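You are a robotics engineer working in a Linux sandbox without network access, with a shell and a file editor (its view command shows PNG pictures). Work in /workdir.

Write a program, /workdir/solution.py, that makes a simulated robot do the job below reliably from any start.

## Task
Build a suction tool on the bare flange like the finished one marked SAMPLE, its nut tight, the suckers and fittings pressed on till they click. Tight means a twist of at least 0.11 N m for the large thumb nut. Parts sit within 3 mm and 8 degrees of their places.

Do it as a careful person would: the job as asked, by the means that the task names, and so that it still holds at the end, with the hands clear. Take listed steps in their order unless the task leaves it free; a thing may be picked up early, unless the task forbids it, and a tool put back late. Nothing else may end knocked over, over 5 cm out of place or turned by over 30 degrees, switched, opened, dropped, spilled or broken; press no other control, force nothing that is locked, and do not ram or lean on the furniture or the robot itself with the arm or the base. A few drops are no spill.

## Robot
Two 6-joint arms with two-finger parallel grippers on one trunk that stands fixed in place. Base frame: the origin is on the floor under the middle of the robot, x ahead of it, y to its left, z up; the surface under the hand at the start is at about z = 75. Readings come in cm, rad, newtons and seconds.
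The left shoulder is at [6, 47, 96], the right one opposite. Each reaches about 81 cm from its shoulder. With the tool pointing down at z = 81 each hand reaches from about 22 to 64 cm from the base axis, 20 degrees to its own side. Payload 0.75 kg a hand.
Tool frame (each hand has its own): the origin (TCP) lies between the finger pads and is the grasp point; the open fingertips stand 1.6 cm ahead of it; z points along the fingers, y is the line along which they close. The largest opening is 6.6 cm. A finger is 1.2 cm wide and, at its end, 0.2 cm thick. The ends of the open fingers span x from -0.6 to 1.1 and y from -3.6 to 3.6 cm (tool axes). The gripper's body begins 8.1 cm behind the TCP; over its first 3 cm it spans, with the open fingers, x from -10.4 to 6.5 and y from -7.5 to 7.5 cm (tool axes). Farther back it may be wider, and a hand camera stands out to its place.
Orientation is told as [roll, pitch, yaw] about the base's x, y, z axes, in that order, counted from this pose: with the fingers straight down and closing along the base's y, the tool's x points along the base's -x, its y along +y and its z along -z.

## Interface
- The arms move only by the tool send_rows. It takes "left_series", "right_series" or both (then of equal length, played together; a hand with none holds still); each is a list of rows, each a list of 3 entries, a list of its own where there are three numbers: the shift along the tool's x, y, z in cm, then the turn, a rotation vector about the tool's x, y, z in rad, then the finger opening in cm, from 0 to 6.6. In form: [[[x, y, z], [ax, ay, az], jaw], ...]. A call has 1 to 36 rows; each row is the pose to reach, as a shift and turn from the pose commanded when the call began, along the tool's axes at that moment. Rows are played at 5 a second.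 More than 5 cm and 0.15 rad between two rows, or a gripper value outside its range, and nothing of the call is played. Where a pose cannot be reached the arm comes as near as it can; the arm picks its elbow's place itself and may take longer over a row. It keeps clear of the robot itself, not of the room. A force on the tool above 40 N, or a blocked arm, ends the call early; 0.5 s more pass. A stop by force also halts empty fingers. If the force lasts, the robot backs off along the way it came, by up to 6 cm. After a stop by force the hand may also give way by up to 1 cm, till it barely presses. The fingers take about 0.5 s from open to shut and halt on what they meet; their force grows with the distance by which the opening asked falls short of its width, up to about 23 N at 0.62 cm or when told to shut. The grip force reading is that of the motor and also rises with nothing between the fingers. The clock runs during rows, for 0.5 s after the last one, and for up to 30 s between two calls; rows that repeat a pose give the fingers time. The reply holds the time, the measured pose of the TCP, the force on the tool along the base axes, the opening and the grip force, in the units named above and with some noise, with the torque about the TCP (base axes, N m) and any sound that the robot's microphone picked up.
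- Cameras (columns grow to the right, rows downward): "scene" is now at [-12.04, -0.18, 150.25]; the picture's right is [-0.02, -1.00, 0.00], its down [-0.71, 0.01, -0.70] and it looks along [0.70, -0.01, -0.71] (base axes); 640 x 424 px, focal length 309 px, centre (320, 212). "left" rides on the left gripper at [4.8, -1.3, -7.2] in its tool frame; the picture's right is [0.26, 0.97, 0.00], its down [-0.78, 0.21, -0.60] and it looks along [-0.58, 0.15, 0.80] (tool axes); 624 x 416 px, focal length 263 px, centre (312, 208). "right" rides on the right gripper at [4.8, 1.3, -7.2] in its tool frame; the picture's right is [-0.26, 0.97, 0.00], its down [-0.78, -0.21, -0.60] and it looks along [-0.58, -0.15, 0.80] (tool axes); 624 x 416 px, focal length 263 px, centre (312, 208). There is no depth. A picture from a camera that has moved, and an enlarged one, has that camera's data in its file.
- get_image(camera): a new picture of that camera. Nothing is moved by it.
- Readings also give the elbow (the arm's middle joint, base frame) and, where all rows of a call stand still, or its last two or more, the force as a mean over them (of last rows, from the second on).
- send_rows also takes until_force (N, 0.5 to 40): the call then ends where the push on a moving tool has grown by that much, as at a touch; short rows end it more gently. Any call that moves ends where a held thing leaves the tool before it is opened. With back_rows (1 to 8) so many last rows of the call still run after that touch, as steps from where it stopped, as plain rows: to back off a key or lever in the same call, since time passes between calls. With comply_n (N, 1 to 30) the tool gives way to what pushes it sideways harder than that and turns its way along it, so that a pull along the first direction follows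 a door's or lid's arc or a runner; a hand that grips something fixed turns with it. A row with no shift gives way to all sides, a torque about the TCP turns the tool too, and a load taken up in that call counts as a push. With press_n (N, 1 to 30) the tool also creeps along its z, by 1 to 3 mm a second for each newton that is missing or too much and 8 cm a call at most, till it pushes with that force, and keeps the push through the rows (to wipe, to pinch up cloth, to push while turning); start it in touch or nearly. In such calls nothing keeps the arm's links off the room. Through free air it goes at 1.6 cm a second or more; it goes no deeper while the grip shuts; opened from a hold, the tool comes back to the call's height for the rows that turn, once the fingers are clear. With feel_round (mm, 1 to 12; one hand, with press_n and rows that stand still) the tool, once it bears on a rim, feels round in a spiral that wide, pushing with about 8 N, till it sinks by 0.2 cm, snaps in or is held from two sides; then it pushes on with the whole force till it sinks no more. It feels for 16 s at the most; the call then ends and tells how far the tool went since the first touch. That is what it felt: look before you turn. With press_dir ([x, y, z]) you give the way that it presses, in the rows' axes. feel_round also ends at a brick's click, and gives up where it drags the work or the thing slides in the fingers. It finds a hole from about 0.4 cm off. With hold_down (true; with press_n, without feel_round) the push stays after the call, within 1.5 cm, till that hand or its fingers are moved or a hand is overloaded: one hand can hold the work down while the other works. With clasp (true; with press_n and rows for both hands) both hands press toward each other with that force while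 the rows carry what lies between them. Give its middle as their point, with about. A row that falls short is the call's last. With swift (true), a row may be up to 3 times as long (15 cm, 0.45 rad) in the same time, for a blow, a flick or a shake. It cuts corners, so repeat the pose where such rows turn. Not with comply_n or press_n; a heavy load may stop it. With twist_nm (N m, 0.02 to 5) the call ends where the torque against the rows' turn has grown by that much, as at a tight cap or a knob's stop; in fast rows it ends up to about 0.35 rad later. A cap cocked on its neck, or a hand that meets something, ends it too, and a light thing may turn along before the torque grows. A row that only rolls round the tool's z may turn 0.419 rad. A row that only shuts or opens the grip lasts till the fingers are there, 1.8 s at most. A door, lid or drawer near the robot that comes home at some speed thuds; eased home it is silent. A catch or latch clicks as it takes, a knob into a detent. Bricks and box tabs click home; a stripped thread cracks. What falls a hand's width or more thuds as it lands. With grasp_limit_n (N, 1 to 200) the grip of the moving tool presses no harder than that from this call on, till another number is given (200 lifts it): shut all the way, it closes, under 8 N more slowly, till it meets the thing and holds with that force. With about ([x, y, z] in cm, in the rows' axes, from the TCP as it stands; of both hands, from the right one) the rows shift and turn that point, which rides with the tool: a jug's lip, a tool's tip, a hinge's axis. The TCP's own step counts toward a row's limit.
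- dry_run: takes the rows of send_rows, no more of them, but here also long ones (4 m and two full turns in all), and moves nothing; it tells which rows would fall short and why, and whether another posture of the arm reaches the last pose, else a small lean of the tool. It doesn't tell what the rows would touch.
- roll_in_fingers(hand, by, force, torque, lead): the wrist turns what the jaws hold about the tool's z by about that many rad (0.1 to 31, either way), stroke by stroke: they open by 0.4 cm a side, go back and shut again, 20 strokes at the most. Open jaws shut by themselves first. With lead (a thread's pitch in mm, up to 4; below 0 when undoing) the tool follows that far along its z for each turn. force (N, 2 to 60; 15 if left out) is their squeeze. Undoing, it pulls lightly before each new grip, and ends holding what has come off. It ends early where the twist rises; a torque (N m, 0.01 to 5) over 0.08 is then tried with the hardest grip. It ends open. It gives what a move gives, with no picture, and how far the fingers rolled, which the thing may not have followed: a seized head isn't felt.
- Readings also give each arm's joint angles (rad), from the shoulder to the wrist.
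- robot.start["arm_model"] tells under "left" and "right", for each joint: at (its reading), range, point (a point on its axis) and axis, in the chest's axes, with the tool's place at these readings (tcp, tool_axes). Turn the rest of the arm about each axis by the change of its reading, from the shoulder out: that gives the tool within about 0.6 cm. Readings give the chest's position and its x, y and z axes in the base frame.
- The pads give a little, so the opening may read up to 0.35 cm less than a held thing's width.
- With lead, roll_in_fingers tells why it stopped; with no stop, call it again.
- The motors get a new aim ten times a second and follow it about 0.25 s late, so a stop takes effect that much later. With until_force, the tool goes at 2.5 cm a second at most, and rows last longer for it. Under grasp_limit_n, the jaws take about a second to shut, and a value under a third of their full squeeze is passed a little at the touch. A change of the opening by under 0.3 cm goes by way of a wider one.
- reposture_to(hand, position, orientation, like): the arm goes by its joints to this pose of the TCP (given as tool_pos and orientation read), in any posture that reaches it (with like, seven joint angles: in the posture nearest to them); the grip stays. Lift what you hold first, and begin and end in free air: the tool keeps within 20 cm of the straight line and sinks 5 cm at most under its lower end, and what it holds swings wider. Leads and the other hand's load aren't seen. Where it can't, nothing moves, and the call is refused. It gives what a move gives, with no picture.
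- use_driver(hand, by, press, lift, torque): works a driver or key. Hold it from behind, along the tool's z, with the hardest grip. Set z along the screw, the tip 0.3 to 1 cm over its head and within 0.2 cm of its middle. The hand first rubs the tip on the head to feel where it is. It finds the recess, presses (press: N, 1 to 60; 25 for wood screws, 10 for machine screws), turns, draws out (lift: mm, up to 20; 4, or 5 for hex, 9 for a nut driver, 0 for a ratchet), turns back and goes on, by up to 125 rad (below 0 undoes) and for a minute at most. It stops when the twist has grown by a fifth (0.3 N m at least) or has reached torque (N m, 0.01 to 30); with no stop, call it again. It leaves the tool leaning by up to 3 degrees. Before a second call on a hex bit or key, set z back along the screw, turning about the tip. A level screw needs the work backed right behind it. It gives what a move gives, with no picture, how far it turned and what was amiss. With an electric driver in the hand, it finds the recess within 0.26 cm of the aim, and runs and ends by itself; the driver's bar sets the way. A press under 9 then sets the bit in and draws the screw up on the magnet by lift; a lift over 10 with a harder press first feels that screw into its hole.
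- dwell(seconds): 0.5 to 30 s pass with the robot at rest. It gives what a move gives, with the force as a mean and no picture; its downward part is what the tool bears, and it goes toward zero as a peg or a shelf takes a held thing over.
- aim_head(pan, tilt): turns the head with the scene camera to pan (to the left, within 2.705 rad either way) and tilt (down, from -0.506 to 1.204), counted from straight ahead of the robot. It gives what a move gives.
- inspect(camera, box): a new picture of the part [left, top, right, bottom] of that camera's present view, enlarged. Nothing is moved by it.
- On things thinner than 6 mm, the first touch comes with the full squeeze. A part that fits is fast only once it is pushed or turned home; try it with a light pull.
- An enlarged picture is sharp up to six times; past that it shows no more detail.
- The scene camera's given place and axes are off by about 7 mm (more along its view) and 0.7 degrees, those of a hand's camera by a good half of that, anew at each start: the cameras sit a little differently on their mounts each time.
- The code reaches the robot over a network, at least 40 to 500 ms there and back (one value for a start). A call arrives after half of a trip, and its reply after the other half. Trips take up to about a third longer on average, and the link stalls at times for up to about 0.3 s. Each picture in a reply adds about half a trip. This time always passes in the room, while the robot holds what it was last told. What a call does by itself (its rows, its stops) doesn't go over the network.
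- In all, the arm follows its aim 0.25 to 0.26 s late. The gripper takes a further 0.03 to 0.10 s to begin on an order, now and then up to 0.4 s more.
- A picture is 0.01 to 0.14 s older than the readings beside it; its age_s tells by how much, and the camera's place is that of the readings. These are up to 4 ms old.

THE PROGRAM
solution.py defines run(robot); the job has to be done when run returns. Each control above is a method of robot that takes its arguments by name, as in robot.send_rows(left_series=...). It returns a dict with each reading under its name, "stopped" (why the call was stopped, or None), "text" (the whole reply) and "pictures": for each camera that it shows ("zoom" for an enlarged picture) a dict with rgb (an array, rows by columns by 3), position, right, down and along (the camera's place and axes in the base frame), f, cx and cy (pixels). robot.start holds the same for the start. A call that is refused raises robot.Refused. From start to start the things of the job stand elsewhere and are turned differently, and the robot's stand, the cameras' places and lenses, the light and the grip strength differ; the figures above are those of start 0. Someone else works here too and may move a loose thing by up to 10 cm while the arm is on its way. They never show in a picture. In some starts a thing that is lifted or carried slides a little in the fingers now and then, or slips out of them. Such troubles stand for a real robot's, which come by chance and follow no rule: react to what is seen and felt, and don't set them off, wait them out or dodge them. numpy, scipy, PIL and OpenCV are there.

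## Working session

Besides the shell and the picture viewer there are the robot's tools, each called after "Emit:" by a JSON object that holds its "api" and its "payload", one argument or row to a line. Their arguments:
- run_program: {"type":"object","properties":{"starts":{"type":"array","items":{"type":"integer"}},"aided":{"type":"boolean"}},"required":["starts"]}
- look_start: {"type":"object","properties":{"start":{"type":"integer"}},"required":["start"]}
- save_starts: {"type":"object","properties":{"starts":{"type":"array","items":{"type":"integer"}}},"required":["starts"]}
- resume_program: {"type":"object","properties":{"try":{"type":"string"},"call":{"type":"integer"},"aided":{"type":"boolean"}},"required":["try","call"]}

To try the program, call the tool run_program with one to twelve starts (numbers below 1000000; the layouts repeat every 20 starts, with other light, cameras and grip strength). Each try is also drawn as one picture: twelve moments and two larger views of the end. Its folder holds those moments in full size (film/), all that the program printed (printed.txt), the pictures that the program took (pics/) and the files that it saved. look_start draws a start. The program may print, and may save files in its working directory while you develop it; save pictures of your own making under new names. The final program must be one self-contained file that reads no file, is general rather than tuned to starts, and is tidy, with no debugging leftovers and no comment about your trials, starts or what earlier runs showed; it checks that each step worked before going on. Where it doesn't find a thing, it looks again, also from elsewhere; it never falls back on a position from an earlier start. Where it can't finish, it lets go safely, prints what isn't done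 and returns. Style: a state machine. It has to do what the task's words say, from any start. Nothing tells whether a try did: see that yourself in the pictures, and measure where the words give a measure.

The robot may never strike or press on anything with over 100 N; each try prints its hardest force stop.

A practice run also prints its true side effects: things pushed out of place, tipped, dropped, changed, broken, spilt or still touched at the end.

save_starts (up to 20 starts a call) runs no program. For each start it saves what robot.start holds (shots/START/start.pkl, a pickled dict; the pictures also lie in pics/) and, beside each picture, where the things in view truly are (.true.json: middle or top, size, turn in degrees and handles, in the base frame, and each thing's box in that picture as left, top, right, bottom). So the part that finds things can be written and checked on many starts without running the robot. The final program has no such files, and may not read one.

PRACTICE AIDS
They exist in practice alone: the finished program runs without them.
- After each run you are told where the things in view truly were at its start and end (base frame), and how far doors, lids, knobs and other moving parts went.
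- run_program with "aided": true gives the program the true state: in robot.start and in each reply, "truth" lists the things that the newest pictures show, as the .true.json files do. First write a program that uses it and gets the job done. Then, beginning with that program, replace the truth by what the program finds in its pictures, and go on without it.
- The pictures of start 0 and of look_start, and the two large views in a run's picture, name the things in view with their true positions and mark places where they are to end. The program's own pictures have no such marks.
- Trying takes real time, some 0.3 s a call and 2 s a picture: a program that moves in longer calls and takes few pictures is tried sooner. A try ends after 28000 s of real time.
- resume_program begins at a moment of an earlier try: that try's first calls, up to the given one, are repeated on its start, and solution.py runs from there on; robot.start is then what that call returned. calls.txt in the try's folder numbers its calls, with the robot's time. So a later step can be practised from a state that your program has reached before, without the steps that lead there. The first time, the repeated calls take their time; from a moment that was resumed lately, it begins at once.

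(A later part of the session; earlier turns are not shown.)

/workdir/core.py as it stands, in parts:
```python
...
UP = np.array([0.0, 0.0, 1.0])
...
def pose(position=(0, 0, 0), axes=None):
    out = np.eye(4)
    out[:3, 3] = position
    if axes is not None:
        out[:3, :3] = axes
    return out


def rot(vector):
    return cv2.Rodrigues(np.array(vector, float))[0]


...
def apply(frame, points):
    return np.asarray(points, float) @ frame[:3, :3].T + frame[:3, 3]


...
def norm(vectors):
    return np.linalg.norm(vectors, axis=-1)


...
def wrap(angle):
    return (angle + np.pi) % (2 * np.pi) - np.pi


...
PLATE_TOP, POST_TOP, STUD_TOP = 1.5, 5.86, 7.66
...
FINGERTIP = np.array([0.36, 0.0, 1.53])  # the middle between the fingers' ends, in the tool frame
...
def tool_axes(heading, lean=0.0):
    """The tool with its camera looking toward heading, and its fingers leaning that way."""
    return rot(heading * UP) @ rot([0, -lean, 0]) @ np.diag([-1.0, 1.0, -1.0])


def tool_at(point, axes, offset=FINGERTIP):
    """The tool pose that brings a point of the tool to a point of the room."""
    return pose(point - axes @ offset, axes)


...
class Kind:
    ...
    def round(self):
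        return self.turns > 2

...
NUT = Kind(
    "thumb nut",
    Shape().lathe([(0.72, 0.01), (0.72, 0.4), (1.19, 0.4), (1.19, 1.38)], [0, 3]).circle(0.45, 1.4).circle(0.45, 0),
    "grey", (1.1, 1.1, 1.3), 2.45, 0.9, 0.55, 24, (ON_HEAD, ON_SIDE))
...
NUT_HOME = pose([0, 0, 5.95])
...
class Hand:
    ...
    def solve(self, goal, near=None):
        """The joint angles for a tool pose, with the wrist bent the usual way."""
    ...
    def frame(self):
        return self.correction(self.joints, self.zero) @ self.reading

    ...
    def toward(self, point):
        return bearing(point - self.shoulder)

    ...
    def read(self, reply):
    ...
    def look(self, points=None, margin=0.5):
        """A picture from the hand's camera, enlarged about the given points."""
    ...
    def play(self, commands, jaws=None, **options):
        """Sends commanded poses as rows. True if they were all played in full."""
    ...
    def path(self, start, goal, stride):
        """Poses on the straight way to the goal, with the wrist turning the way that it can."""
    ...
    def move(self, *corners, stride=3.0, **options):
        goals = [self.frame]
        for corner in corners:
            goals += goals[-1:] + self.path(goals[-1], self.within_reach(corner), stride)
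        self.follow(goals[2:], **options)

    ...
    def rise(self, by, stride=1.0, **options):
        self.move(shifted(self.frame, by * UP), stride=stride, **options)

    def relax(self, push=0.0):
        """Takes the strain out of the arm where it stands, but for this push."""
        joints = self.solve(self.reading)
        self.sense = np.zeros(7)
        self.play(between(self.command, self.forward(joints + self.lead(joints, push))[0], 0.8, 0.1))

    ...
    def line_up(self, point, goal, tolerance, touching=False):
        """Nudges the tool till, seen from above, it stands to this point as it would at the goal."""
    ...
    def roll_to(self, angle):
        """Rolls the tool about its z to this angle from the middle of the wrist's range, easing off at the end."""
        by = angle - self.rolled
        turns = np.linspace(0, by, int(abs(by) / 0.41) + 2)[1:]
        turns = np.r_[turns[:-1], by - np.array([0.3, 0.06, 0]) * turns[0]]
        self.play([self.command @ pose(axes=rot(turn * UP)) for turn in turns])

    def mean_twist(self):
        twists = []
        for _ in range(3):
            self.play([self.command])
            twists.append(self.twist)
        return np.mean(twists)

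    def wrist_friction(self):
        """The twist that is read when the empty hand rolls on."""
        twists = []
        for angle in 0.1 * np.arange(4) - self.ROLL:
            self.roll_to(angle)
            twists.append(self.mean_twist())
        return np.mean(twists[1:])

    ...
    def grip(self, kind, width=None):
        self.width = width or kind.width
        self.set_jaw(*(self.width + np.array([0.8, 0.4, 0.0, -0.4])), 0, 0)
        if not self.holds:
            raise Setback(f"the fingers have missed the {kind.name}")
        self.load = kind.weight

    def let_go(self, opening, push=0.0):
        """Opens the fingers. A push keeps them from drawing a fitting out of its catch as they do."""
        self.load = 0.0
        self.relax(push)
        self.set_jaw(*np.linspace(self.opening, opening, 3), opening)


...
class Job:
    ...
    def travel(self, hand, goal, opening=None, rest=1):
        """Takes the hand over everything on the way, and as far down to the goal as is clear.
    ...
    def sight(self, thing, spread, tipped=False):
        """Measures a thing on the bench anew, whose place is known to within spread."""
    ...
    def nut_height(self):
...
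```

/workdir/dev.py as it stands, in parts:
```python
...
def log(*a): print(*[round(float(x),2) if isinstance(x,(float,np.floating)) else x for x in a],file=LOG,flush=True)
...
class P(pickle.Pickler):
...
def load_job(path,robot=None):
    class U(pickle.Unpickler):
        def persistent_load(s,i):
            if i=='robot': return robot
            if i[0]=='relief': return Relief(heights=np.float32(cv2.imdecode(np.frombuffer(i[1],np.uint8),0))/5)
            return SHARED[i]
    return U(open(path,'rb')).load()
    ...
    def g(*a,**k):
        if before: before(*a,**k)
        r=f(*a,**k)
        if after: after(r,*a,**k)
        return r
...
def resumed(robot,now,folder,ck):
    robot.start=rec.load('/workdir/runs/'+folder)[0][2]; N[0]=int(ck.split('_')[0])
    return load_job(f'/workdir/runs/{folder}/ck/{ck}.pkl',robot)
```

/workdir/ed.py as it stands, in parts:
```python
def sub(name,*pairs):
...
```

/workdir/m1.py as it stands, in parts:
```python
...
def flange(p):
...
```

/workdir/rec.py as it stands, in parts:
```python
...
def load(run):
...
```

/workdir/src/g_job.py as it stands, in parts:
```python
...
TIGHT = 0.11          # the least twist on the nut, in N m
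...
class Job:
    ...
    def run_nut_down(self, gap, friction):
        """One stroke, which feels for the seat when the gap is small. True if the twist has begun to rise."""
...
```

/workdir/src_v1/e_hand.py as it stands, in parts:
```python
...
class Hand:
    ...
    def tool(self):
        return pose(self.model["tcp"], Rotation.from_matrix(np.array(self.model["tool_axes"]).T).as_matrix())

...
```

```bash
cd /workdir && cat > t57.py <<'E'
import sys,glob,pickle,re,os,numpy as np
os.chdir('/workdir/v'); sys.path.insert(0,'/workdir')
from dev import *
os.chdir('/workdir')
ALL=[]
def lags(d):
    L=[];f=open(d+'/log.pkl','rb')
    while True:
        try: L.append(pickle.load(f))
        except EOFError: break
    T=open(d+'/dev.txt').read()
    a=int(re.findall(r'== TIGHTEN call (\d+)',T)[-1]); nips=re.findall(r' nip (\d+) (\S+)',T); b=int(nips[-1][0])
    side=[k for k in L[b][1] if 'series' in k][0][:-7]
    j=load_job(f'{d}/ck/{a}_tighten.pkl'); h=j.hands[side=='right']; cmd=h.command; rows=[]
    for i in range(a+1,b+1):
        n,kw,r=L[i]
        if n!='send_rows' or side+'_series' not in kw: continue
        h.read(r); last=kw[side+'_series'][-1]; cmd=cmd@pose(last[0],rot(last[1]))
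        lag=wrap(h.solve(cmd)-h.solve(h.reading))
        rows.append((i,lag[6]*np.sign(h.tool[:3,2]@h.model['axis'][6]),h.twist,last[2],last[1][2],len(kw[side+'_series']),norm(np.array(last[0])),h.rolled,h.push,h.opening))
    return np.array(rows),nips,T
if __name__=='__main__':
  for d in sorted(sum([glob.glob(f'runs/{a}*') for a in sys.argv[1:]],[])):
    rows,nips,T=lags(d)
    pure=rows[:,6]<1e-6; still=(rows[:,5]==1)&(abs(rows[:,4])<1e-6)&pure
    free=rows[still&(rows[:,3]>0)][3:12]; base=free[:,1].mean(); bt=free[:,2].mean()
    back=rows[pure&(rows[:,4]<-.1)&(rows[:,3]>0)]
    nip=rows[still&(rows[:,3]==0)]
    ALL+=list(rows[pure][:,1:3])
    print(d[9:],'read',nips[-1][1],'free lag %.4f tw %.3f back %.4f %.3f'%(base,bt,back[:,1].mean(),back[:,2].mean()),'nip lag',(nip[-18:,1].reshape(-1,3).mean(1)*1000).round().astype(int),'tw',nip[-18:,2].reshape(-1,3).mean(1).round(2))
  A=np.array(ALL);p=np.polyfit(A[:,0],A[:,1],1);print(p,'resid',(A[:,1]-np.polyval(p,A[:,0])).std())
E
python3 t57.py 043 2>&1 | tail -14
```

```text
start113 read 0.18 free lag 0.0089 tw 0.120 back -0.0112 -0.100 nip lag [20 10 15 15 18 20] tw [0.23 0.18 0.18 0.19 0.29 0.3 ]
start114 read 0.19 free lag 0.0082 tw 0.088 back -0.0072 -0.100 nip lag [16 12 18 16] tw [0.2  0.23 0.26 0.28]
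start115 read 0.19 free lag 0.0017 tw 0.042 back -0.0090 -0.040 nip lag [10 11 13  4] tw [0.13 0.21 0.24 0.05]
start116 read 0.17 free lag 0.0062 tw 0.081 back -0.0044 -0.110 nip lag [12 16 17 15 19] tw [0.09 0.22 0.23 0.25 0.24]
start117 read 0.16 free lag 0.0077 tw 0.067 back -0.0086 -0.090 nip lag [16 14 17 13 20 20] tw [0.13 0.14 0.14 0.21 0.23 0.23]
start118 read 0.26 free lag 0.0077 tw 0.069 back -0.0021 -0.090 nip lag [14  7 11 16 18] tw [0.13 0.08 0.25 0.31 0.33]
start119 read 0.26 free lag 0.0069 tw 0.087 back -0.0078 -0.100 nip lag [11 18 10] tw [0.24 0.34 0.2 ]
start120 read 0.19 free lag 0.0012 tw 0.048 back -0.0103 -0.050 nip lag [ 5  3  9  9 12  8] tw [0.12 0.11 0.07 0.2  0.23 0.23]
start129 read 0.17 free lag 0.0096 tw 0.069 back -0.0037 -0.130 nip lag [ 8  9  7 15 18 19] tw [0.08 0.11 0.14 0.18 0.24 0.22]
start149 read 0.2 free lag 0.0042 tw 0.066 back -0.0034 -0.080 nip lag [10 15 12 12 10 13] tw [0.03 0.12 0.13 0.19 0.24 0.26]
start83 read 0.17 free lag 0.0069 tw 0.094 back -0.0032 -0.120 nip lag [10 14 12 11] tw [0.12 0.29 0.27 0.24]
start84 read 0.16 free lag 0.0046 tw 0.071 back -0.0103 -0.110 nip lag [ 6 10  7  9  9 19] tw [0.16 0.19 0.13 0.07 0.19 0.23]
[11.97  0.02] resid 0.05154916756064678
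```

```bash
cd /workdir && cat resume.py; cp resume.py resume_std.py; cat > resume.py <<'E'
from dev import *
import glob
def go(robot,now):
    folder,call=open('/workdir/resume.txt').read().split()[:2]
    ck=os.path.basename(sorted(glob.glob(f'/workdir/runs/{folder}/ck/{call}_plan.pkl'))[0])[:-4]
    j=resumed(robot,now,folder,ck); hand=j.hand; flange=j.bench.flange; opening=NUT.width+2
    def over_stud(height):
        axes = tool_axes(hand.toward(flange.position) + hand.ROLL)
        return tool_at(apply(flange.frame, height * UP), axes, FINGERTIP * [0.45, 0, 1])
    def yaws():
        hand.look(); g=lambda n:next((t for t in TRUTH if n in t['name']),None)
        n,f=g('nut'),g('flange') or g('white')
        return (n and n['yaw'],f and f['yaw'],f and f['centre'][:2])
    def lag(): return (wrap(hand.solve(hand.command)-hand.solve(hand.reading))[6]*np.sign(hand.tool[:3,2]@hand.model['axis'][6]))
    def meas(tag):
        t0=hand.twist; T=[];Ls=[];F=[]
        for _ in range(6):
            hand.play([hand.command]); T.append(hand.twist); Ls.append(lag()); F.append(hand.push)
        log('M',tag,'roll %.2f first %.2f tw %.3f lag %.1f Fz %.1f z %.2f w %.2f'%(hand.rolled,t0,np.mean(T),1000*np.mean(Ls),np.mean(F),hand.frame[2,3],hand.opening),*yaws())
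    j.travel(hand, over_stud(STUD_TOP + 3), opening); j.sight(flange, 0.6); hand.move(over_stud(STUD_TOP + 1), stride=1)
    for a in (-2.7,-2.6,-2.5,-2.6,-2.7): hand.roll_to(a); meas('free')
    hand.roll_to(-hand.ROLL); j.sight(flange, 0.25); height = j.nut_height()
    goal = over_stud(height + 0.55); hand.move(goal, stride=0.4); hand.line_up(apply(goal, FINGERTIP), goal, 0.12); hand.grip(NUT)
    meas('grip'); hand.relax(push=14); meas('p14')
    hand.roll_to(hand.rolled+.01)
    for _ in range(2): hand.roll_to(hand.rolled-.06); meas('undo')
    for push in (5,8,12,16,20):
        hand.relax(push=push)
        for _ in range(5): hand.roll_to(hand.rolled+.11); meas('p%d'%push)
    for _ in range(12): hand.roll_to(hand.rolled-.06); meas('undo')
    hand.let_go(opening); hand.rise(3.5,push=0)
E
ls runs/043_start117/ck | sort -n | tr '\n' ' ' | cut -c400-900; ls runs/043_start83/ck | sort -n | tr '\n' ' ' | cut -c500-900
```

```text
from dev import *
import dev,glob
def go(robot,now):
    run,call=open('/workdir/resume.txt').read().split()[:2]
    ck=sorted(glob.glob(f'/workdir/runs/{run}/ck/{call}_*.pkl'),key=os.path.getmtime)[0]; ck=os.path.basename(ck)[:-4]
    j=resumed(robot,now,run,ck)
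    if j.transfer and not hasattr(j.transfer,'width'):
        j.transfer.width=j.transfer.thing.kind.width
        for h in j.hands: h.width=j.transfer.width
    j.run(State[ck.split('_',1)[1].upper()])
ck.pkl 189_pick.pkl 189_plan.pkl 199_plan.pkl 199_seat.pkl 219_press.pkl 225_check.pkl 226_pick.pkl 226_plan.pkl 236_plan.pkl 236_seat.pkl 245_press.pkl 251_check.pkl 252_plan.pkl 252_tighten.pkl 403_pick.pkl 403_plan.pkl 413_plan.pkl 413_seat.pkl 425_press.pkl 441_pick.pkl 441_plan.pkl 452_plan.pkl 452_seat.pkl 471_press.pkl 486_pick.pkl 486_plan.pkl 495_plan.pkl 495_seat.pkl 504_press.pkl 514_pick.pkl 514_plan.pkl 524_plan.pkl 524_seat.pkl 535_press.pkl 548_inspect.pkl 548_plan.pkl 553_finish.p
194_seat.pkl 213_press.pkl 219_check.pkl 220_pick.pkl 220_plan.pkl 230_plan.pkl 230_seat.pkl 242_press.pkl 248_check.pkl 249_plan.pkl 249_tighten.pkl 395_pick.pkl 395_plan.pkl 406_plan.pkl 406_seat.pkl 415_press.pkl 431_pick.pkl 431_plan.pkl 433_recover.pkl 434_survey.pkl 443_examine.pkl 443_plan.pkl 447_examine.pkl 447_plan.pkl 451_examine.pkl 451_plan.pkl 456_pick.pkl 456_plan.pkl 466_plan.pkl 46
```

```bash
cd /workdir && echo "043_start83 395" > resume.txt
```

```text
(no output)
```

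Emit:
{"api": "resume_program", "payload": {
  "try": "runs/043_start83",
  "call": 395,
  "aided": true
}}

```text
start 83: the program ran to its end; ended at 923 s after 235 calls; force stops 0; side effects: st upper is still touched; picture: runs/044_start83/film.png
truly, at the start (base frame, cm): bare tool flange middle [45.9, -9.7, 78.9], turned 109.0 degrees; red collar middle [27.9, -5.0, 76.2], turned 95.0 degrees; black cross arm middle [43.4, 20.6, 76.6], turned -77.0 degrees; white cross arm middle [29.6, -13.6, 76.1], turned 3.0 degrees; large thumb nut middle [37.2, 1.3, 75.7], turned -102.0 degrees; black hose fitting middle [31.6, -18.3, 76.2], turned 100.0 degrees; brass silencer middle [34.1, -37.3, 76.3], turned -145.0 degrees; blue sucker middle [36.8, 17.7, 76.1], turned 138.0 degrees; blue sucker middle [36.1, 11.6, 76.1], turned -90.0 degrees; blue sucker middle [45.7, 8.0, 76.1], turned 99.0 degrees; blue sucker middle [31.5, -27.6, 76.1], turned -175.0 degrees; small wooden holder middle [44.5, -22.0, 75.5], turned -90.0 degrees; short test block middle [55.0, -30.0, 78.7], turned -93.0 degrees; middle test block middle [63.0, -28.5, 79.5], turned -88.0 degrees
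truly, at the end (base frame, cm): bare tool flange middle [32.7, 3.3, 78.9], turned 52.0 degrees; red collar middle [32.6, 3.2, 77.8], turned 55.0 degrees; black cross arm middle [32.7, 3.3, 80.6], turned -130.0 degrees; white cross arm middle [32.7, 3.3, 81.1], turned -40.0 degrees; large thumb nut middle [32.7, 3.3, 81.7], turned 179.0 degrees; black hose fitting middle [32.8, -1.4, 77.1], turned 122.0 degrees; brass silencer middle [37.2, 4.2, 77.1], turned 41.0 degrees; blue sucker middle [36.8, 17.7, 76.1], turned 138.0 degrees; blue sucker middle [36.1, 11.6, 76.1], turned -90.0 degrees; blue sucker middle [45.7, 8.0, 76.1], turned 99.0 degrees; blue sucker middle [31.5, -27.6, 76.1], turned -175.0 degrees; small wooden holder middle [44.5, -22.0, 75.5], turned -90.0 degrees; short test block middle [55.0, -30.0, 78.7], turned -93.0 degrees; usb stick middle [51.4, -61.7, 75.4], turned -20.0 degrees; down button middle [63.7, -42.7, 79.8], slid to -0.0 (shut 0.0, open 0.3); middle test block middle [63.0, -28.5, 79.5], turned -88.0 degrees
truly, parts that move: down button slides from 0 (shut) to 3 (open) mm: -0 at the start, -0 to -0 on the way, -0 at the end; probe button slides from 0 (shut) to 3 (open) mm: -0 at the start, -0 to -0 on the way, -0 at the end; parts scale tare button slides from 0 (shut) to 2 (open) mm: -0 at the start, -0 to -0 on the way, -0 at the end; power switch turns from 0 (shut) to 20 (open) degrees: 20 at the start, 20 to 20 on the way, 20 at the end
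CRASH command]); T.append(hand.twist); Ls.append(lag()); F.append(hand.push)
    ~~~~~~~~~^^^^^^^^^^^^^^^^
  File "/workdir/core.py", line 1075, in play
    raise Setback(reply["stopped"])
core.Setback: stopped in row 1 (left hand): the held thing left the tool; the commanded pose is now the measured one
```

```bash
cd /workdir && grep -v "lined" runs/044*/dev.txt | cut -c1-130
```

```text
  sight 398 flange 0.69/911 [34.11  2.68 75.01] [-0.31  0.15 88.9 ] TRUE fla [34.1, 2.7] z75.0 tilt0 yaw89.0
M free roll -2.71 first 0.08 tw 0.073 lag 9.6 Fz 1.3 z 84.95 w 4.49 -151.0 89.0 [34.1, 2.7]
M free roll -2.60 first 0.09 tw 0.085 lag 9.8 Fz 1.5 z 84.85 w 4.49 -151.0 89.0 [34.1, 2.7]
M free roll -2.50 first 0.09 tw 0.082 lag 7.9 Fz 1.1 z 84.80 w 4.49 -151.0 89.0 [34.1, 2.7]
M free roll -2.59 first -0.07 tw -0.080 lag -1.7 Fz 0.6 z 84.75 w 4.49 -151.0 89.0 [34.1, 2.7]
M free roll -2.70 first -0.04 tw -0.087 lag -1.9 Fz 0.2 z 84.69 w 4.49 -151.0 89.0 [34.1, 2.7]
  sight 441 flange 0.71/765 [34.13  2.68 75.03] [-0.3   0.1  88.98] TRUE fla [34.1, 2.7] z75.0 tilt0 yaw89.0
  nut 442 0.65/66 5.95 TRUE thu [34.1, 2.7] z81.0 tilt0 yaw-151.0 TRUE fla [34.1, 2.7] z75.0 tilt0 yaw89.0
M grip roll -2.86 first -0.01 tw -0.028 lag -0.2 Fz 3.0 z 82.76 w 2.34 -151.0 89.0 [34.0, 2.7]
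M p14 roll -2.86 first 0.08 tw 0.052 lag 2.5 Fz 13.5 z 82.73 w 2.34 -151.0 89.0 [34.0, 2.7]
M undo roll -2.91 first -0.24 tw -0.170 lag -4.1 Fz 12.4 z 82.58 w 2.34 -151.0 89.0 [34.0, 2.7]
M undo roll -2.96 first -0.30 tw -0.222 lag -11.5 Fz 13.6 z 82.55 w 2.34 -149.0 89.0 [34.0, 2.7]
M p5 roll -2.86 first 0.24 tw 0.267 lag 15.7 Fz 4.3 z 82.53 w 2.34 -151.0 89.0 [34.0, 2.7]
M p5 roll -2.75 first 0.40 tw 0.297 lag 13.2 Fz 6.5 z 82.53 w 2.34 -155.0 85.0 [34.0, 2.6]
M p5 roll -2.65 first 0.36 tw 0.265 lag 16.6 Fz 3.7 z 82.52 w 2.34 -160.0 80.0 [34.0, 2.7]
M p5 roll -2.54 first 0.39 tw 0.327 lag 21.1 Fz 5.2 z 82.47 w 2.34 -166.0 74.0 [34.0, 2.7]
M p5 roll -2.42 first 0.32 tw 0.302 lag 13.8 Fz 5.5 z 82.48 w 2.34 -172.0 68.0 [34.0, 2.7]
M p8 roll -2.33 first 0.43 tw 0.345 lag 21.8 Fz 7.1 z 82.49 w 2.38 -173.0 67.0 [34.0, 2.7]
M p8 roll -2.21 first 0.41 tw 0.318 lag 14.9 Fz 6.6 z 82.50 w 2.38 -174.0 66.0 [34.0, 2.7]
M p8 roll -2.11 first 0.34 tw 0.308 lag 16.1 Fz 7.2 z 82.51 w 2.38 -174.0 66.0 [34.0, 2.7]
M p8 roll -2.00 first 0.24 tw 0.202 lag 18.4 Fz 7.6 z 82.49 w 2.34 -174.0 66.0 [34.0, 2.7]
M p8 roll -1.89 first 0.40 tw 0.368 lag 20.1 Fz 8.4 z 82.50 w 2.30 -176.0 64.0 [33.9, 2.7]
M p12 roll -1.79 first 0.49 tw 0.355 lag 17.6 Fz 12.8 z 82.52 w 2.30 -176.0 64.0 [33.9, 2.7]
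M p12 roll -1.68 first 0.34 tw 0.232 lag 14.4 Fz 12.2 z 82.49 w 2.30 -176.0 63.0 [33.8, 2.7]
M p12 roll -1.57 first 0.37 tw 0.298 lag 15.3 Fz 13.1 z 82.49 w 2.26 -177.0 63.0 [33.8, 2.7]
M p12 roll -1.46 first 0.50 tw 0.408 lag 17.6 Fz 11.6 z 82.49 w 2.22 -180.0 60.0 [33.6, 2.8]
M p12 roll -1.36 first 0.52 tw 0.462 lag 21.3 Fz 11.2 z 82.50 w 2.22 178.0 58.0 [33.4, 2.9]
M p16 roll -1.26 first 0.48 tw 0.295 lag 9.3 Fz 17.3 z 82.51 w 2.11 178.0 57.0 [33.4, 2.9]
M p16 roll -1.16 first 0.48 tw 0.415 lag 21.0 Fz 17.2 z 82.48 w 2.03 177.0 57.0 [33.4, 2.9]
M p16 roll -1.04 first 0.51 tw 0.405 lag 20.3 Fz 17.7 z 82.51 w 1.95 175.0 55.0 [33.2, 3.0]
      !! 630 {'stopped': 'stopped in row 1 (left hand): the held thing left the tool; the commanded pose is now the measured one'}
Traceback (most recent call last):
  File "/workdir/dev.py", line 110, in run
    return resume.go(robot,now)
           ~~~~~~~~~^^^^^^^^^^^
  File "/workdir/resume.py", line 29, in go
    for _ in range(5): hand.roll_to(hand.rolled+.11); meas('p%d'%push)
                                                      ~~~~^^^^^^^^^^^^
  File "/workdir/resume.py", line 18, in meas
    hand.play([hand.command]); T.append(hand.twist); Ls.append(lag()); F.append(hand.push)
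    ~~~~~~~~~^^^^^^^^^^^^^^^^
  File "/workdir/core.py", line 1075, in play
    raise Setback(reply["stopped"])
core.Setback: stopped in row 1 (left hand): the held thing left the tool; the commanded pose is now the measured one

END call 630 t 923.2 real 726 pics 30 cpu 4 MB 152
```

```bash
cd /workdir && cp resume.py resume_nut.py && cp resume_std.py resume.py && python3 - <<'E'
from ed import sub
sub('g','''        friction, margin = hand.wrist_friction(), 0.05
        for _ in range(16):''','''        friction, twist, margin = hand.wrist_friction(), 0.0, 0.1
        for _ in range(18):''',
'''            seated = self.run_nut_down(height - NUT_HOME[2, 3], friction)
''','''            seated = twist > TIGHT or self.run_nut_down(height - NUT_HOME[2, 3], friction)
''',
'''        """Turns on in small steps, pressing the flange to the bench. Gives the greatest twist on the nut."""
        hand, twists = self.hand, [0.0, 0.0]
        hand.relax(push=8)
        while len(twists) < 9 and max(twists[:-1]) < enough and hand.rolled < hand.ROLL + 0.1:
            hand.roll_to(hand.rolled + 0.11)
            twists.append(hand.mean_twist() - friction)
        return max(twists)
''','''        """Turns on in small steps, pressing the flange to the bench. Gives the greatest mean twist of two steps."""
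        hand, twists, greatest = self.hand, [0.0], 0.0
        hand.relax(push=9)
        while len(twists) < 6 and greatest < enough and hand.rolled < hand.ROLL + 0.1:
            hand.roll_to(hand.rolled + 0.09)
            twists.append(hand.mean_twist() - friction)
            greatest = max(greatest, np.mean(twists[-2:]))
        return greatest
''')
E
./build.sh; sed -n '/def work_place/,/^class \|^@data/p' src/f_planning.py; sed -n '/def plan_work_place/,/def plan_step/p' src/g_job.py
```

```text
    def work_place(self, hands, hemmed):
        """Where to build: upright under both hands, and away from parts that the flange now hems in.

        Gives the flange's pose there (None to leave it where it is) and the parts that are in the way.
        """
        here = levelled(self.flange.frame)
        frames = np.array([here] + [on_bench(spot, bearing(here[:3, 0]) + turn) for turn in (0, 0.4, -0.4)
                                    for spot in np.mgrid[28:49:1.0, -14:15:1.0].reshape(2, -1).T])
        moving = np.arange(len(frames)) > 0
        near, far = np.sort([norm(frames[:, :2, 3] - hand.shoulder[:2]) for hand in hands], 0)
        plate = apply_each(frames, grid(*PLATE[0], 1.8))
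        costs = (100 * (near > np.where(moving, 56.0, 57.3)) + np.interp(far, [53, 58, 61, 72], [0, 1.5, 8, 14])
                 + 7 * ramp(frames[:, 0, 3], 35, 25) ** 2
                 + moving * ((12 if self.done else 2.5) + 0.03 * norm(frames[:, :3, 3] - here[:3, 3])
                             + norm(frames[:, :3, 0] - here[:3, 0]) + self.clutter.crowding(plate, (30, 9, 6, 3, 1))))
        pins = np.array([(rot(drift * UP) @ step.seat[:3, 3])[:2] for step in STEPS if step.carrier for drift in (0, -0.3)])
        blocking = []
        for thing in self.loose:
            points = apply_each(np.linalg.inv(frames), apply(thing.frame, np.vstack(thing.shape.points)[::7]))[..., :2]
            gap = norm((abs(points) - PLATE[0]).clip(min=0)).min(1)
            blocks = moving & (gap < 1.3)
            if thing.kind in (NUT, SUCKER, WHITE_ARM):
                blocks |= norm(points[:, :, None] - pins).min((1, 2)) < np.where(moving, 3.2, 2.3)
            blocking.append(blocks)
            costs += np.where(blocks, 4, 0.4 * moving * ramp(gap, 2.5, 1.3)) + 60 * (thing in hemmed) * ramp(gap, 5, 3)
        best = costs.argmin()
        return frames[best] if best else None, [thing for thing, blocks in zip(self.loose, blocking) if blocks[best]]


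@dataclass
    def plan_work_place(self):
        """The next transfer that readies the work place, if one is needed."""
        bench = self.bench
        hemmed = [thing for thing in bench.parts(bench.next_steps[0].kind) if norm(thing.position - bench.flange.position) < 10
                  and Planner(bench, self.hands, thing).at_start.min() > 1.5 * Planner.DETOUR]
        if bench.tight and not hemmed:
            return None
        place, blockers = bench.work_place(self.hands, hemmed)
        if blockers:
            keep_free = self.bench.flange.frame if place is None else place
            return Planner(self.bench, self.hands, blockers[0]).to_free_spot(self.hands, keep_free)
        return None if place is None else Planner(self.bench, self.hands, self.bench.flange).to_frame(place)

    def plan_step(self):
```

Emit:
{"api": "run_program", "payload": {
  "starts": [85,86,87,88,90,91,92,93],
  "aided": true
}}

```text
start 85: the program ran to its end; ended at 810 s after 578 calls; force stops 0; side effects: none; picture: runs/045_start85/film.png
truly, at the start (base frame, cm): bare tool flange middle [45.0, 1.0, 78.9], turned 100.0 degrees; red collar middle [35.0, -22.4, 76.2], turned 17.0 degrees; black cross arm middle [40.8, 21.9, 76.6], turned 107.0 degrees; white cross arm middle [33.8, -29.2, 76.1], turned 1.0 degrees; large thumb nut middle [29.6, -18.1, 75.7], turned 150.0 degrees; black hose fitting middle [38.5, -15.6, 76.2], turned 77.0 degrees; blue sucker middle [27.9, 21.3, 76.1], turned -105.0 degrees; blue sucker middle [31.1, -9.9, 76.1], turned -44.0 degrees; blue sucker middle [28.9, 4.2, 76.1], turned 138.0 degrees; blue sucker middle [24.7, -15.5, 76.1], turned -79.0 degrees; small wooden holder middle [44.5, -17.0, 75.5],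 turned -90.0 degrees; short test block middle [55.0, -25.0, 78.7], turned -93.0 degrees; middle test block middle [63.0, -23.5, 79.5], turned -88.0 degrees; power switch middle [64.2, -33.2, 79.8], turned to 20.0 degrees (shut 0.0, open 20.0); down button middle [63.7, -37.7, 79.8], slid to -0.0 (shut 0.0, open 0.3); probe button middle [64.1, -41.0, 79.8], slid to -0.0 (shut 0.0, open 0.3)
truly, at the end (base frame, cm): bare tool flange middle [35.5, -2.5, 78.9], turned 79.0 degrees; red collar middle [35.6, -2.5, 77.8], turned 36.0 degrees; black cross arm middle [35.5, -2.5, 80.6], turned 80.0 degrees; white cross arm middle [35.5, -2.5, 81.1], turned -11.0 degrees; large thumb nut middle [35.5, -2.5, 81.7], turned 79.0 degrees; black hose fitting middle [37.8, -6.6, 77.1], turned -104.0 degrees; brass silencer middle [39.2, 0.4, 77.1], turned -88.0 degrees; blue sucker middle [30.0, -1.5, 82.5], turned -92.0 degrees; blue sucker middle [34.6, -8.0, 82.5], turned -7.0 degrees; blue sucker middle [36.5, 3.0, 82.5], turned 115.0 degrees; blue sucker middle [41.0, -3.6, 82.5], turned 60.0 degrees; usb stick middle [51.4, -56.7, 75.4], turned -20.0 degrees; short test block middle [55.0, -25.0, 78.7], turned -93.0 degrees; small wooden holder middle [44.5, -17.0, 75.5], turned -90.0 degrees; down button middle [63.7, -37.7, 79.8], slid to -0.0 (shut 0.0, open 0.3); speed dial middle [64.2, -45.3, 80.4], turned to 70.0 degrees (shut 0.0, open 70.0)
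truly, parts that move: power switch turns from 0 (shut) to 20 (open) degrees: 20 at the start, 20 to 20 on the way, 20 at the end; down button slides from 0 (shut) to 3 (open) mm: -0 at the start, -0 to -0 on the way, -0 at the end; probe button slides from 0 (shut) to 3 (open) mm: -0 at the start, -0 to -0 on the way, -0 at the end; speed dial turns from 0 (shut) to 70 (open) degrees: 70 at the start, 70 to 70 on the way, 70 at the end; parts scale tare button slides from 0 (shut) to 2 (open) mm: -0 at the start, -0 to -0 on the way, -0 at the end

start 86: the program ran to its end; ended at 698 s after 508 calls; force stops 0; side effects: none; picture: runs/045_start86/film.png
truly, at the start (base frame, cm): bare tool flange middle [28.6, 2.7, 78.9], turned 7.0 degrees; red collar middle [44.9, 17.5, 76.2], turned -3.0 degrees; black cross arm middle [34.8, 25.9, 76.6], turned 91.0 degrees; white cross arm middle [33.3, -18.2, 76.1], turned 107.0 degrees; large thumb nut middle [37.1, -6.2, 75.7], turned 130.0 degrees; black hose fitting middle [31.6, -6.7, 76.2], turned -137.0 degrees; brass silencer middle [43.1, -22.4, 76.3], turned -169.0 degrees; blue sucker middle [42.2, 26.2, 76.1], turned 33.0 degrees; blue sucker middle [25.6, 17.1, 76.1], turned 77.0 degrees; blue sucker middle [45.7, 2.9, 76.1], turned -61.0 degrees; blue sucker middle [40.6, 5.8, 76.1], turned 105.0 degrees; small wooden holder middle [44.5, -12.0, 75.5], turned -90.0 degrees; short test block middle [55.0, -20.0, 78.7], turned -93.0 degrees; middle test block middle [63.0, -18.5, 79.5], turned -88.0 degrees; power switch middle [64.2, -28.2, 79.8], turned to 20.0 degrees (shut 0.0, open 20.0); down button middle [63.7, -32.7, 79.8], slid to -0.0 (shut 0.0, open 0.3)
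truly, at the end (base frame, cm): bare tool flange middle [28.1, 3.9, 78.9], turned 0.0 degrees; red collar middle [28.1, 3.9, 77.8], turned -31.0 degrees; black cross arm middle [28.1, 3.9, 80.6], turned -179.0 degrees; white cross arm middle [28.1, 3.9, 81.1], turned 91.0 degrees; large thumb nut middle [28.1, 3.9, 81.7], turned 131.0 degrees; black hose fitting middle [24.5, 0.9, 77.1], turned -165.0 degrees; brass silencer middle [31.7, 0.9, 77.1], turned -67.0 degrees; blue sucker middle [22.6, 3.8, 82.5], turned 52.0 degrees; blue sucker middle [28.3, -1.7, 82.5], turned 135.0 degrees; blue sucker middle [28.1, 9.5, 82.5], turned -94.0 degrees; blue sucker middle [33.7, 4.0, 82.5], turned -14.0 degrees; usb stick middle [51.4, -51.7, 75.4], turned -20.0 degrees; short test block middle [55.0, -20.0, 78.7], turned -93.0 degrees; speed dial middle [64.2, -40.3, 80.4], turned to 70.0 degrees (shut 0.0, open 70.0); probe button middle [64.1, -36.0, 79.8], slid to -0.0 (shut 0.0, open 0.3); small wooden holder middle [44.5, -12.0, 75.5], turned -90.0 degrees
truly, parts that move: power switch turns from 0 (shut) to 20 (open) degrees: 20 at the start, 20 to 20 on the way, 20 at the end; down button slides from 0 (shut) to 3 (open) mm: -0 at the start, -0 to -0 on the way, -0 at the end; speed dial turns from 0 (shut) to 70 (open) degrees: 70 at the start, 70 to 70 on the way, 70 at the end; probe button slides from 0 (shut) to 3 (open) mm: -0 at the start, -0 to -0 on the way, -0 at the end; parts scale tare button slides from 0 (shut) to 2 (open) mm: -0 at the start, -0 to -0 on the way, -0 at the end

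start 87: the program ran to its end; ended at 962 s after 530 calls; force stops 0; side effects: none; picture: runs/045_start87/film.png
truly, at the start (base frame, cm): bare tool flange middle [36.7, 2.4, 78.9], turned 92.0 degrees; red collar middle [27.3, 3.2, 76.2], turned 134.0 degrees; black cross arm middle [28.1, 16.3, 76.6], turned -103.0 degrees; white cross arm middle [27.4, -20.1, 76.1], turned 59.0 degrees; large thumb nut middle [46.9, -26.1, 75.7], turned 141.0 degrees; black hose fitting middle [35.8, -18.6, 76.2], turned -72.0 degrees; brass silencer middle [44.1, 3.5, 76.3], turned 63.0 degrees; blue sucker middle [52.4, 5.8, 76.1], turned 130.0 degrees; blue sucker middle [37.2, 14.8, 76.1], turned -80.0 degrees; blue sucker middle [37.4, -9.3, 76.1], turned 35.0 degrees; blue sucker middle [45.8, -4.0, 76.1], turned 74.0 degrees; small wooden holder middle [44.5, -17.0, 75.5], turned -90.0 degrees; short test block middle [55.0, -25.0, 78.7], turned -93.0 degrees; middle test block middle [63.0, -23.5, 79.5], turned -88.0 degrees; plastic cup middle [78.0, 18.0, 80.0], turned -90.0 degrees; lid middle [83.0, 27.0, 96.0], turned -90.0 degrees
truly, at the end (base frame, cm): bare tool flange middle [35.2, 5.0, 78.9], turned 77.0 degrees; red collar middle [35.2, 5.0, 77.8], turned -150.0 degrees; black cross arm middle [35.2, 5.0, 80.6], turned -104.0 degrees; white cross arm middle [35.2, 5.0, 81.1], turned 166.0 degrees; large thumb nut middle [35.2, 5.0, 81.7], turned -156.0 degrees; black hose fitting middle [37.3, 0.8, 77.1], turned -24.0 degrees; brass silencer middle [38.9, 7.8, 77.1], turned -57.0 degrees; blue sucker middle [36.5, 10.4, 82.5], turned 68.0 degrees; blue sucker middle [40.6, 3.6, 82.5], turned -126.0 degrees; blue sucker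 middle [33.9, -0.5, 82.5], turned 58.0 degrees; blue sucker middle [29.8, 6.3, 82.5], turned 55.0 degrees; usb stick middle [51.4, -56.7, 75.4], turned -20.0 degrees; short test block middle [55.0, -25.0, 78.7], turned -93.0 degrees; small wooden holder middle [44.5, -17.0, 75.5], turned -90.0 degrees; speed dial middle [64.2, -45.3, 80.4], turned to 70.0 degrees (shut 0.0, open 70.0); down button middle [63.8, -37.7, 79.8], slid to -0.0 (shut 0.0, open 0.3)
truly, parts that move: power switch turns from 0 (shut) to 20 (open) degrees: 20 at the start, 20 to 20 on the way, 20 at the end; speed dial turns from 0 (shut) to 70 (open) degrees: 70 at the start, 70 to 70 on the way, 70 at the end; down button slides from 0 (shut) to 3 (open) mm: -0 at the start, -0 to -0 on the way, -0 at the end; parts scale tare button slides from 0 (shut) to 2 (open) mm: -0 at the start, -0 to -0 on the way, -0 at the end

start 88: the program ran to its end; ended at 846 s after 550 calls; force stops 0; side effects: none; picture: runs/045_start88/film.png
truly, at the start (base frame, cm): bare tool flange middle [44.5, 0.3, 78.9], turned -92.0 degrees; red collar middle [49.2, 9.2, 76.2], turned -90.0 degrees; black cross arm middle [34.1, 21.2, 76.6], turned 7.0 degrees; white cross arm middle [34.9, -11.9, 76.1], turned 91.0 degrees; large thumb nut middle [42.2, -27.6, 75.7], turned 8.0 degrees; black hose fitting middle [41.4, 9.3, 76.2], turned -1.0 degrees; blue sucker middle [52.4, 17.4, 76.1], turned 79.0 degrees; blue sucker middle [35.1, 2.4, 76.1], turned -169.0 degrees; blue sucker middle [33.5, 10.6, 76.1], turned -21.0 degrees; blue sucker middle [35.9, -24.9, 76.1], turned -78.0 degrees; small wooden holder middle [49.5, -22.0, 75.5], turned -90.0 degrees; short test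 block middle [60.0, -30.0, 78.7], turned -93.0 degrees; middle test block middle [68.0, -28.5, 79.5], turned -88.0 degrees
truly, at the end (base frame, cm): bare tool flange middle [32.8, -1.2, 78.9], turned -107.0 degrees; red collar middle [32.8, -1.2, 77.8], turned -121.0 degrees; black cross arm middle [32.8, -1.2, 80.6], turned -107.0 degrees; white cross arm middle [32.8, -1.2, 81.1], turned -16.0 degrees; large thumb nut middle [32.8, -1.2, 81.7], turned -22.0 degrees; black hose fitting middle [31.0, 3.1, 77.1], turned 14.0 degrees; brass silencer middle [28.9, -3.8, 77.1], turned -178.0 degrees; blue sucker middle [34.4, 4.1, 82.5], turned 14.0 degrees; blue sucker middle [31.2, -6.6, 82.5], turned 141.0 degrees; blue sucker middle [27.4, 0.3, 82.5], turned 5.0 degrees; blue sucker middle [38.2, -2.8, 82.5], turned 35.0 degrees; small wooden holder middle [49.5, -22.0, 75.5], turned -90.0 degrees; short test block middle [60.0, -30.0, 78.7], turned -93.0 degrees; usb stick middle [56.4, -61.7, 75.4], turned -20.0 degrees
truly, parts that move: parts scale tare button slides from 0 (shut) to 2 (open) mm: -0 at the start, -0 to -0 on the way, -0 at the end

start 90: the program ran to its end; ended at 840 s after 635 calls; force stops 0; side effects: none; picture: runs/045_start90/film.png
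truly, at the start (base frame, cm): bare tool flange middle [46.1, 6.5, 78.9], turned -101.0 degrees; red collar middle [50.8, 17.3, 76.2], turned 151.0 degrees; black cross arm middle [37.1, 21.7, 76.6], turned -98.0 degrees; white cross arm middle [35.4, -10.3, 76.1], turned -105.0 degrees; large thumb nut middle [28.7, 7.7, 75.7], turned -17.0 degrees; black hose fitting middle [49.5, -2.8, 76.2], turned -44.0 degrees; brass silencer middle [44.9, -2.5, 76.3], turned 89.0 degrees; blue sucker middle [32.5, 33.7, 76.1], turned -163.0 degrees; blue sucker middle [36.9, 5.9, 76.1], turned -34.0 degrees; blue sucker middle [29.0, -13.8, 76.1], turned -171.0 degrees; blue sucker middle [38.6, -24.6, 76.1], turned -145.0 degrees; small wooden holder middle [49.5, -12.0, 75.5], turned -90.0 degrees; short test block middle [60.0, -20.0, 78.7], turned -93.0 degrees; middle test block middle [68.0, -18.5, 79.5], turned -88.0 degrees
truly, at the end (base frame, cm): bare tool flange middle [32.4, -5.2, 78.9], turned -117.0 degrees; red collar middle [32.4, -5.3, 77.8], turned 94.0 degrees; black cross arm middle [32.4, -5.2, 80.6], turned -117.0 degrees; white cross arm middle [32.4, -5.3, 81.1], turned 154.0 degrees; large thumb nut middle [32.4, -5.2, 81.7], turned -89.0 degrees; black hose fitting middle [31.4, -0.7, 77.1], turned -113.0 degrees; brass silencer middle [28.1, -7.1, 77.1], turned 78.0 degrees; blue sucker middle [35.0, -0.3, 82.5], turned 125.0 degrees; blue sucker middle [27.4, -2.8, 82.5], turned 25.0 degrees; blue sucker middle [29.9, -10.2, 82.5], turned 176.0 degrees; blue sucker middle [37.5, -7.7, 82.5], turned -34.0 degrees; usb stick middle [56.4, -51.7, 75.4], turned -20.0 degrees
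truly, parts that move: parts scale tare button slides from 0 (shut) to 2 (open) mm: -0 at the start, -0 to -0 on the way, -0 at the end; power switch turns from 0 (shut) to 20 (open) degrees: 20 at the start, 20 to 20 on the way, 20 at the end; down button slides from 0 (shut) to 3 (open) mm: -0 at the start, -0 to -0 on the way, -0 at the end

start 91: the program ran to its end; ended at 1053 s after 752 calls; force stops 0; side effects: none; picture: runs/045_start91/film.png
truly, at the start (base frame, cm): bare tool flange middle [28.9, 4.8, 78.9], turned -173.0 degrees; red collar middle [27.0, -4.7, 76.2], turned -75.0 degrees; black cross arm middle [39.3, 20.1, 76.6], turned -136.0 degrees; white cross arm middle [24.7, -26.6, 76.1], turned -73.0 degrees; large thumb nut middle [32.3, -3.7, 75.7], turned 127.0 degrees; black hose fitting middle [32.9, -16.2, 76.2], turned -133.0 degrees; blue sucker middle [23.2, 20.0, 76.1], turned -127.0 degrees; blue sucker middle [28.2, 14.1, 76.1], turned 122.0 degrees; blue sucker middle [41.4, -5.0, 76.1], turned 65.0 degrees; blue sucker middle [22.4, -10.7, 76.1], turned -167.0 degrees; small wooden holder middle [39.5, -17.0, 75.5], turned -90.0 degrees; short test block middle [50.0, -25.0, 78.7], turned -93.0 degrees; middle test block middle [58.0, -23.5, 79.5], turned -88.0 degrees
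truly, at the end (base frame, cm): bare tool flange middle [27.7, 4.0, 78.9], turned 175.0 degrees; red collar middle [27.7, 4.0, 77.8], turned -111.0 degrees; black cross arm middle [27.7, 4.0, 80.6], turned -7.0 degrees; white cross arm middle [27.7, 4.0, 81.1], turned -97.0 degrees; large thumb nut middle [27.7, 4.0, 81.7], turned 94.0 degrees; black hose fitting middle [31.6, 6.7, 77.1], turned 176.0 degrees; brass silencer middle [24.4, 7.3, 77.1], turned -17.0 degrees; blue sucker middle [33.3, 3.3, 82.5], turned -92.0 degrees; blue sucker middle [28.4, 9.6, 82.5], turned 121.0 degrees; blue sucker middle [22.2, 4.7, 82.5], turned 30.0 degrees; blue sucker middle [27.1, -1.5, 82.5], turned 101.0 degrees; short test block middle [50.0, -25.0, 78.7], turned -93.0 degrees; usb stick middle [46.4, -56.7, 75.4], turned -20.0 degrees; down button middle [58.7, -37.7, 79.8], slid to -0.0 (shut 0.0, open 0.3); speed dial middle [59.2, -45.3, 80.4], turned to 70.0 degrees (shut 0.0, open 70.0); probe button middle [59.1, -41.0, 79.8], slid to -0.0 (shut 0.0, open 0.3)
truly, parts that move: down button slides from 0 (shut) to 3 (open) mm: -0 at the start, -0 to -0 on the way, -0 at the end; speed dial turns from 0 (shut) to 70 (open) degrees: 70 at the start, 70 to 70 on the way, 70 at the end; probe button slides from 0 (shut) to 3 (open) mm: -0 at the start, -0 to -0 on the way, -0 at the end; parts scale tare button slides from 0 (shut) to 2 (open) mm: -0 at the start, -0 to -0 on the way, -0 at the end; power switch turns from 0 (shut) to 20 (open) degrees: 20 at the start, 20 to 20 on the way, 20 at the end; emergency stop slides from 0 (shut) to 7 (open) mm: 0 at the start, 0 to 0 on the way, 0 at the end

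start 92: the program ran to its end; ended at 952 s after 563 calls; force stops 0; side effects: none; picture: runs/045_start92/film.png
truly, at the start (base frame, cm): bare tool flange middle [44.2, 2.7, 78.9], turned -8.0 degrees; red collar middle [27.1, 11.2, 76.2], turned 173.0 degrees; black cross arm middle [48.6, 19.3, 76.6], turned 85.0 degrees; white cross arm middle [32.3, -26.1, 76.1], turned 98.0 degrees; large thumb nut middle [27.9, -1.8, 75.7], turned -49.0 degrees; black hose fitting middle [34.0, -4.7, 76.2], turned -118.0 degrees; brass silencer middle [38.6, -11.0, 76.3], turned 174.0 degrees; blue sucker middle [36.4, 20.7, 76.1], turned 28.0 degrees; blue sucker middle [26.7, 6.1, 76.1], turned -99.0 degrees; blue sucker middle [37.4, -16.0, 76.1], turned -85.0 degrees; blue sucker middle [30.5, -14.6, 76.1], turned 14.0 degrees; small wooden holder middle [44.5, -17.0, 75.5], turned -90.0 degrees; short test block middle [55.0, -25.0, 78.7], turned -93.0 degrees; middle test block middle [63.0, -23.5, 79.5], turned -88.0 degrees; power switch middle [64.2, -33.2, 79.8], turned to 20.0 degrees (shut 0.0, open 20.0); tall test block middle [71.0, -25.0, 80.5], turned -82.0 degrees
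truly, at the end (base frame, cm): bare tool flange middle [36.3, 3.8, 78.9], turned -25.0 degrees; red collar middle [36.3, 3.8, 77.8], turned -169.0 degrees; black cross arm middle [36.3, 3.8, 80.6], turned 155.0 degrees; white cross arm middle [36.3, 3.8, 81.1], turned -117.0 degrees; large thumb nut middle [36.3, 3.8, 81.7], turned -44.0 degrees; black hose fitting middle [31.7, 2.7, 77.1], turned -158.0 degrees; brass silencer middle [38.2, -0.4, 77.1], turned -154.0 degrees; blue sucker middle [38.8, 8.8, 82.5], turned -32.0 degrees; blue sucker middle [31.2, 6.3, 82.5], turned -130.0 degrees; blue sucker middle [41.3, 1.4, 82.5], turned -65.0 degrees; blue sucker middle [33.8, -1.2, 82.5], turned 37.0 degrees; usb stick middle [51.4, -56.7, 75.4], turned -20.0 degrees; short test block middle [55.0, -25.0, 78.7], turned -93.0 degrees; small wooden holder middle [44.5, -17.0, 75.5], turned -90.0 degrees; speed dial middle [64.2, -45.3, 80.4], turned to 70.0 degrees (shut 0.0, open 70.0); down button middle [63.8, -37.7, 79.8], slid to -0.0 (shut 0.0, open 0.3)
truly, parts that move: power switch turns from 0 (shut) to 20 (open) degrees: 20 at the start, 20 to 20 on the way, 20 at the end; speed dial turns from 0 (shut) to 70 (open) degrees: 70 at the start, 70 to 70 on the way, 70 at the end; down button slides from 0 (shut) to 3 (open) mm: -0 at the start, -0 to -0 on the way, -0 at the end; parts scale tare button slides from 0 (shut) to 2 (open) mm: -0 at the start, -0 to -0 on the way, -0 at the end

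start 93: the program ran to its end; ended at 815 s after 632 calls; force stops 0; side effects: none; picture: runs/045_start93/film.png
truly, at the start (base frame, cm): bare tool flange middle [48.7, -8.2, 78.9], turned -119.0 degrees; red collar middle [37.1, -2.4, 76.2], turned 107.0 degrees; black cross arm middle [46.5, 16.7, 76.6], turned 53.0 degrees; white cross arm middle [32.1, -22.9, 76.1], turned -103.0 degrees; large thumb nut middle [41.8, 5.8, 75.7], turned 29.0 degrees; black hose fitting middle [29.9, -6.6, 76.2], turned -154.0 degrees; brass silencer middle [46.8, -39.9, 76.3], turned 108.0 degrees; blue sucker middle [28.7, 3.8, 76.1], turned -151.0 degrees; blue sucker middle [30.7, -1.5, 76.1], turned -92.0 degrees; blue sucker middle [38.6, -8.0, 76.1], turned 165.0 degrees; blue sucker middle [42.5, -31.7, 76.1], turned 124.0 degrees; small wooden holder middle [49.5, -27.0, 75.5], turned -90.0 degrees; short test block middle [60.0, -35.0, 78.7], turned -93.0 degrees; middle test block middle [68.0, -33.5, 79.5], turned -88.0 degrees; power switch middle [69.2, -43.2, 79.8], turned to 20.0 degrees (shut 0.0, open 20.0); down button middle [68.7, -47.7, 79.8], slid to -0.0 (shut 0.0, open 0.3)
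truly, at the end (base frame, cm): bare tool flange middle [31.7, 15.0, 78.9], turned -144.0 degrees; red collar middle [31.7, 14.9, 77.8], turned 84.0 degrees; black cross arm middle [31.7, 14.9, 80.6], turned 35.0 degrees; white cross arm middle [31.6, 14.9, 81.1], turned 126.0 degrees; large thumb nut middle [31.7, 15.0, 81.7], turned 5.0 degrees; black hose fitting middle [32.8, 19.5, 77.1], turned -178.0 degrees; brass silencer middle [27.0, 15.3, 77.1], turned 98.0 degrees; blue sucker middle [36.3, 18.2, 82.6], turned 116.0 degrees; blue sucker middle [28.4, 19.5, 82.5], turned -64.0 degrees; blue sucker middle [34.9, 10.4, 82.5], turned -39.0 degrees; blue sucker middle [27.1, 11.7, 82.5], turned 129.0 degrees; small wooden holder middle [49.5, -27.0, 75.5], turned -90.0 degrees; short test block middle [60.0, -35.0, 78.7], turned -93.0 degrees
truly, parts that move: power switch turns from 0 (shut) to 20 (open) degrees: 20 at the start, 20 to 20 on the way, 20 at the end; down button slides from 0 (shut) to 3 (open) mm: -0 at the start, -0 to -0 on the way, -0 at the end; parts scale tare button slides from 0 (shut) to 2 (open) mm: -0 at the start, -0 to -0 on the way, -0 at the end
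```

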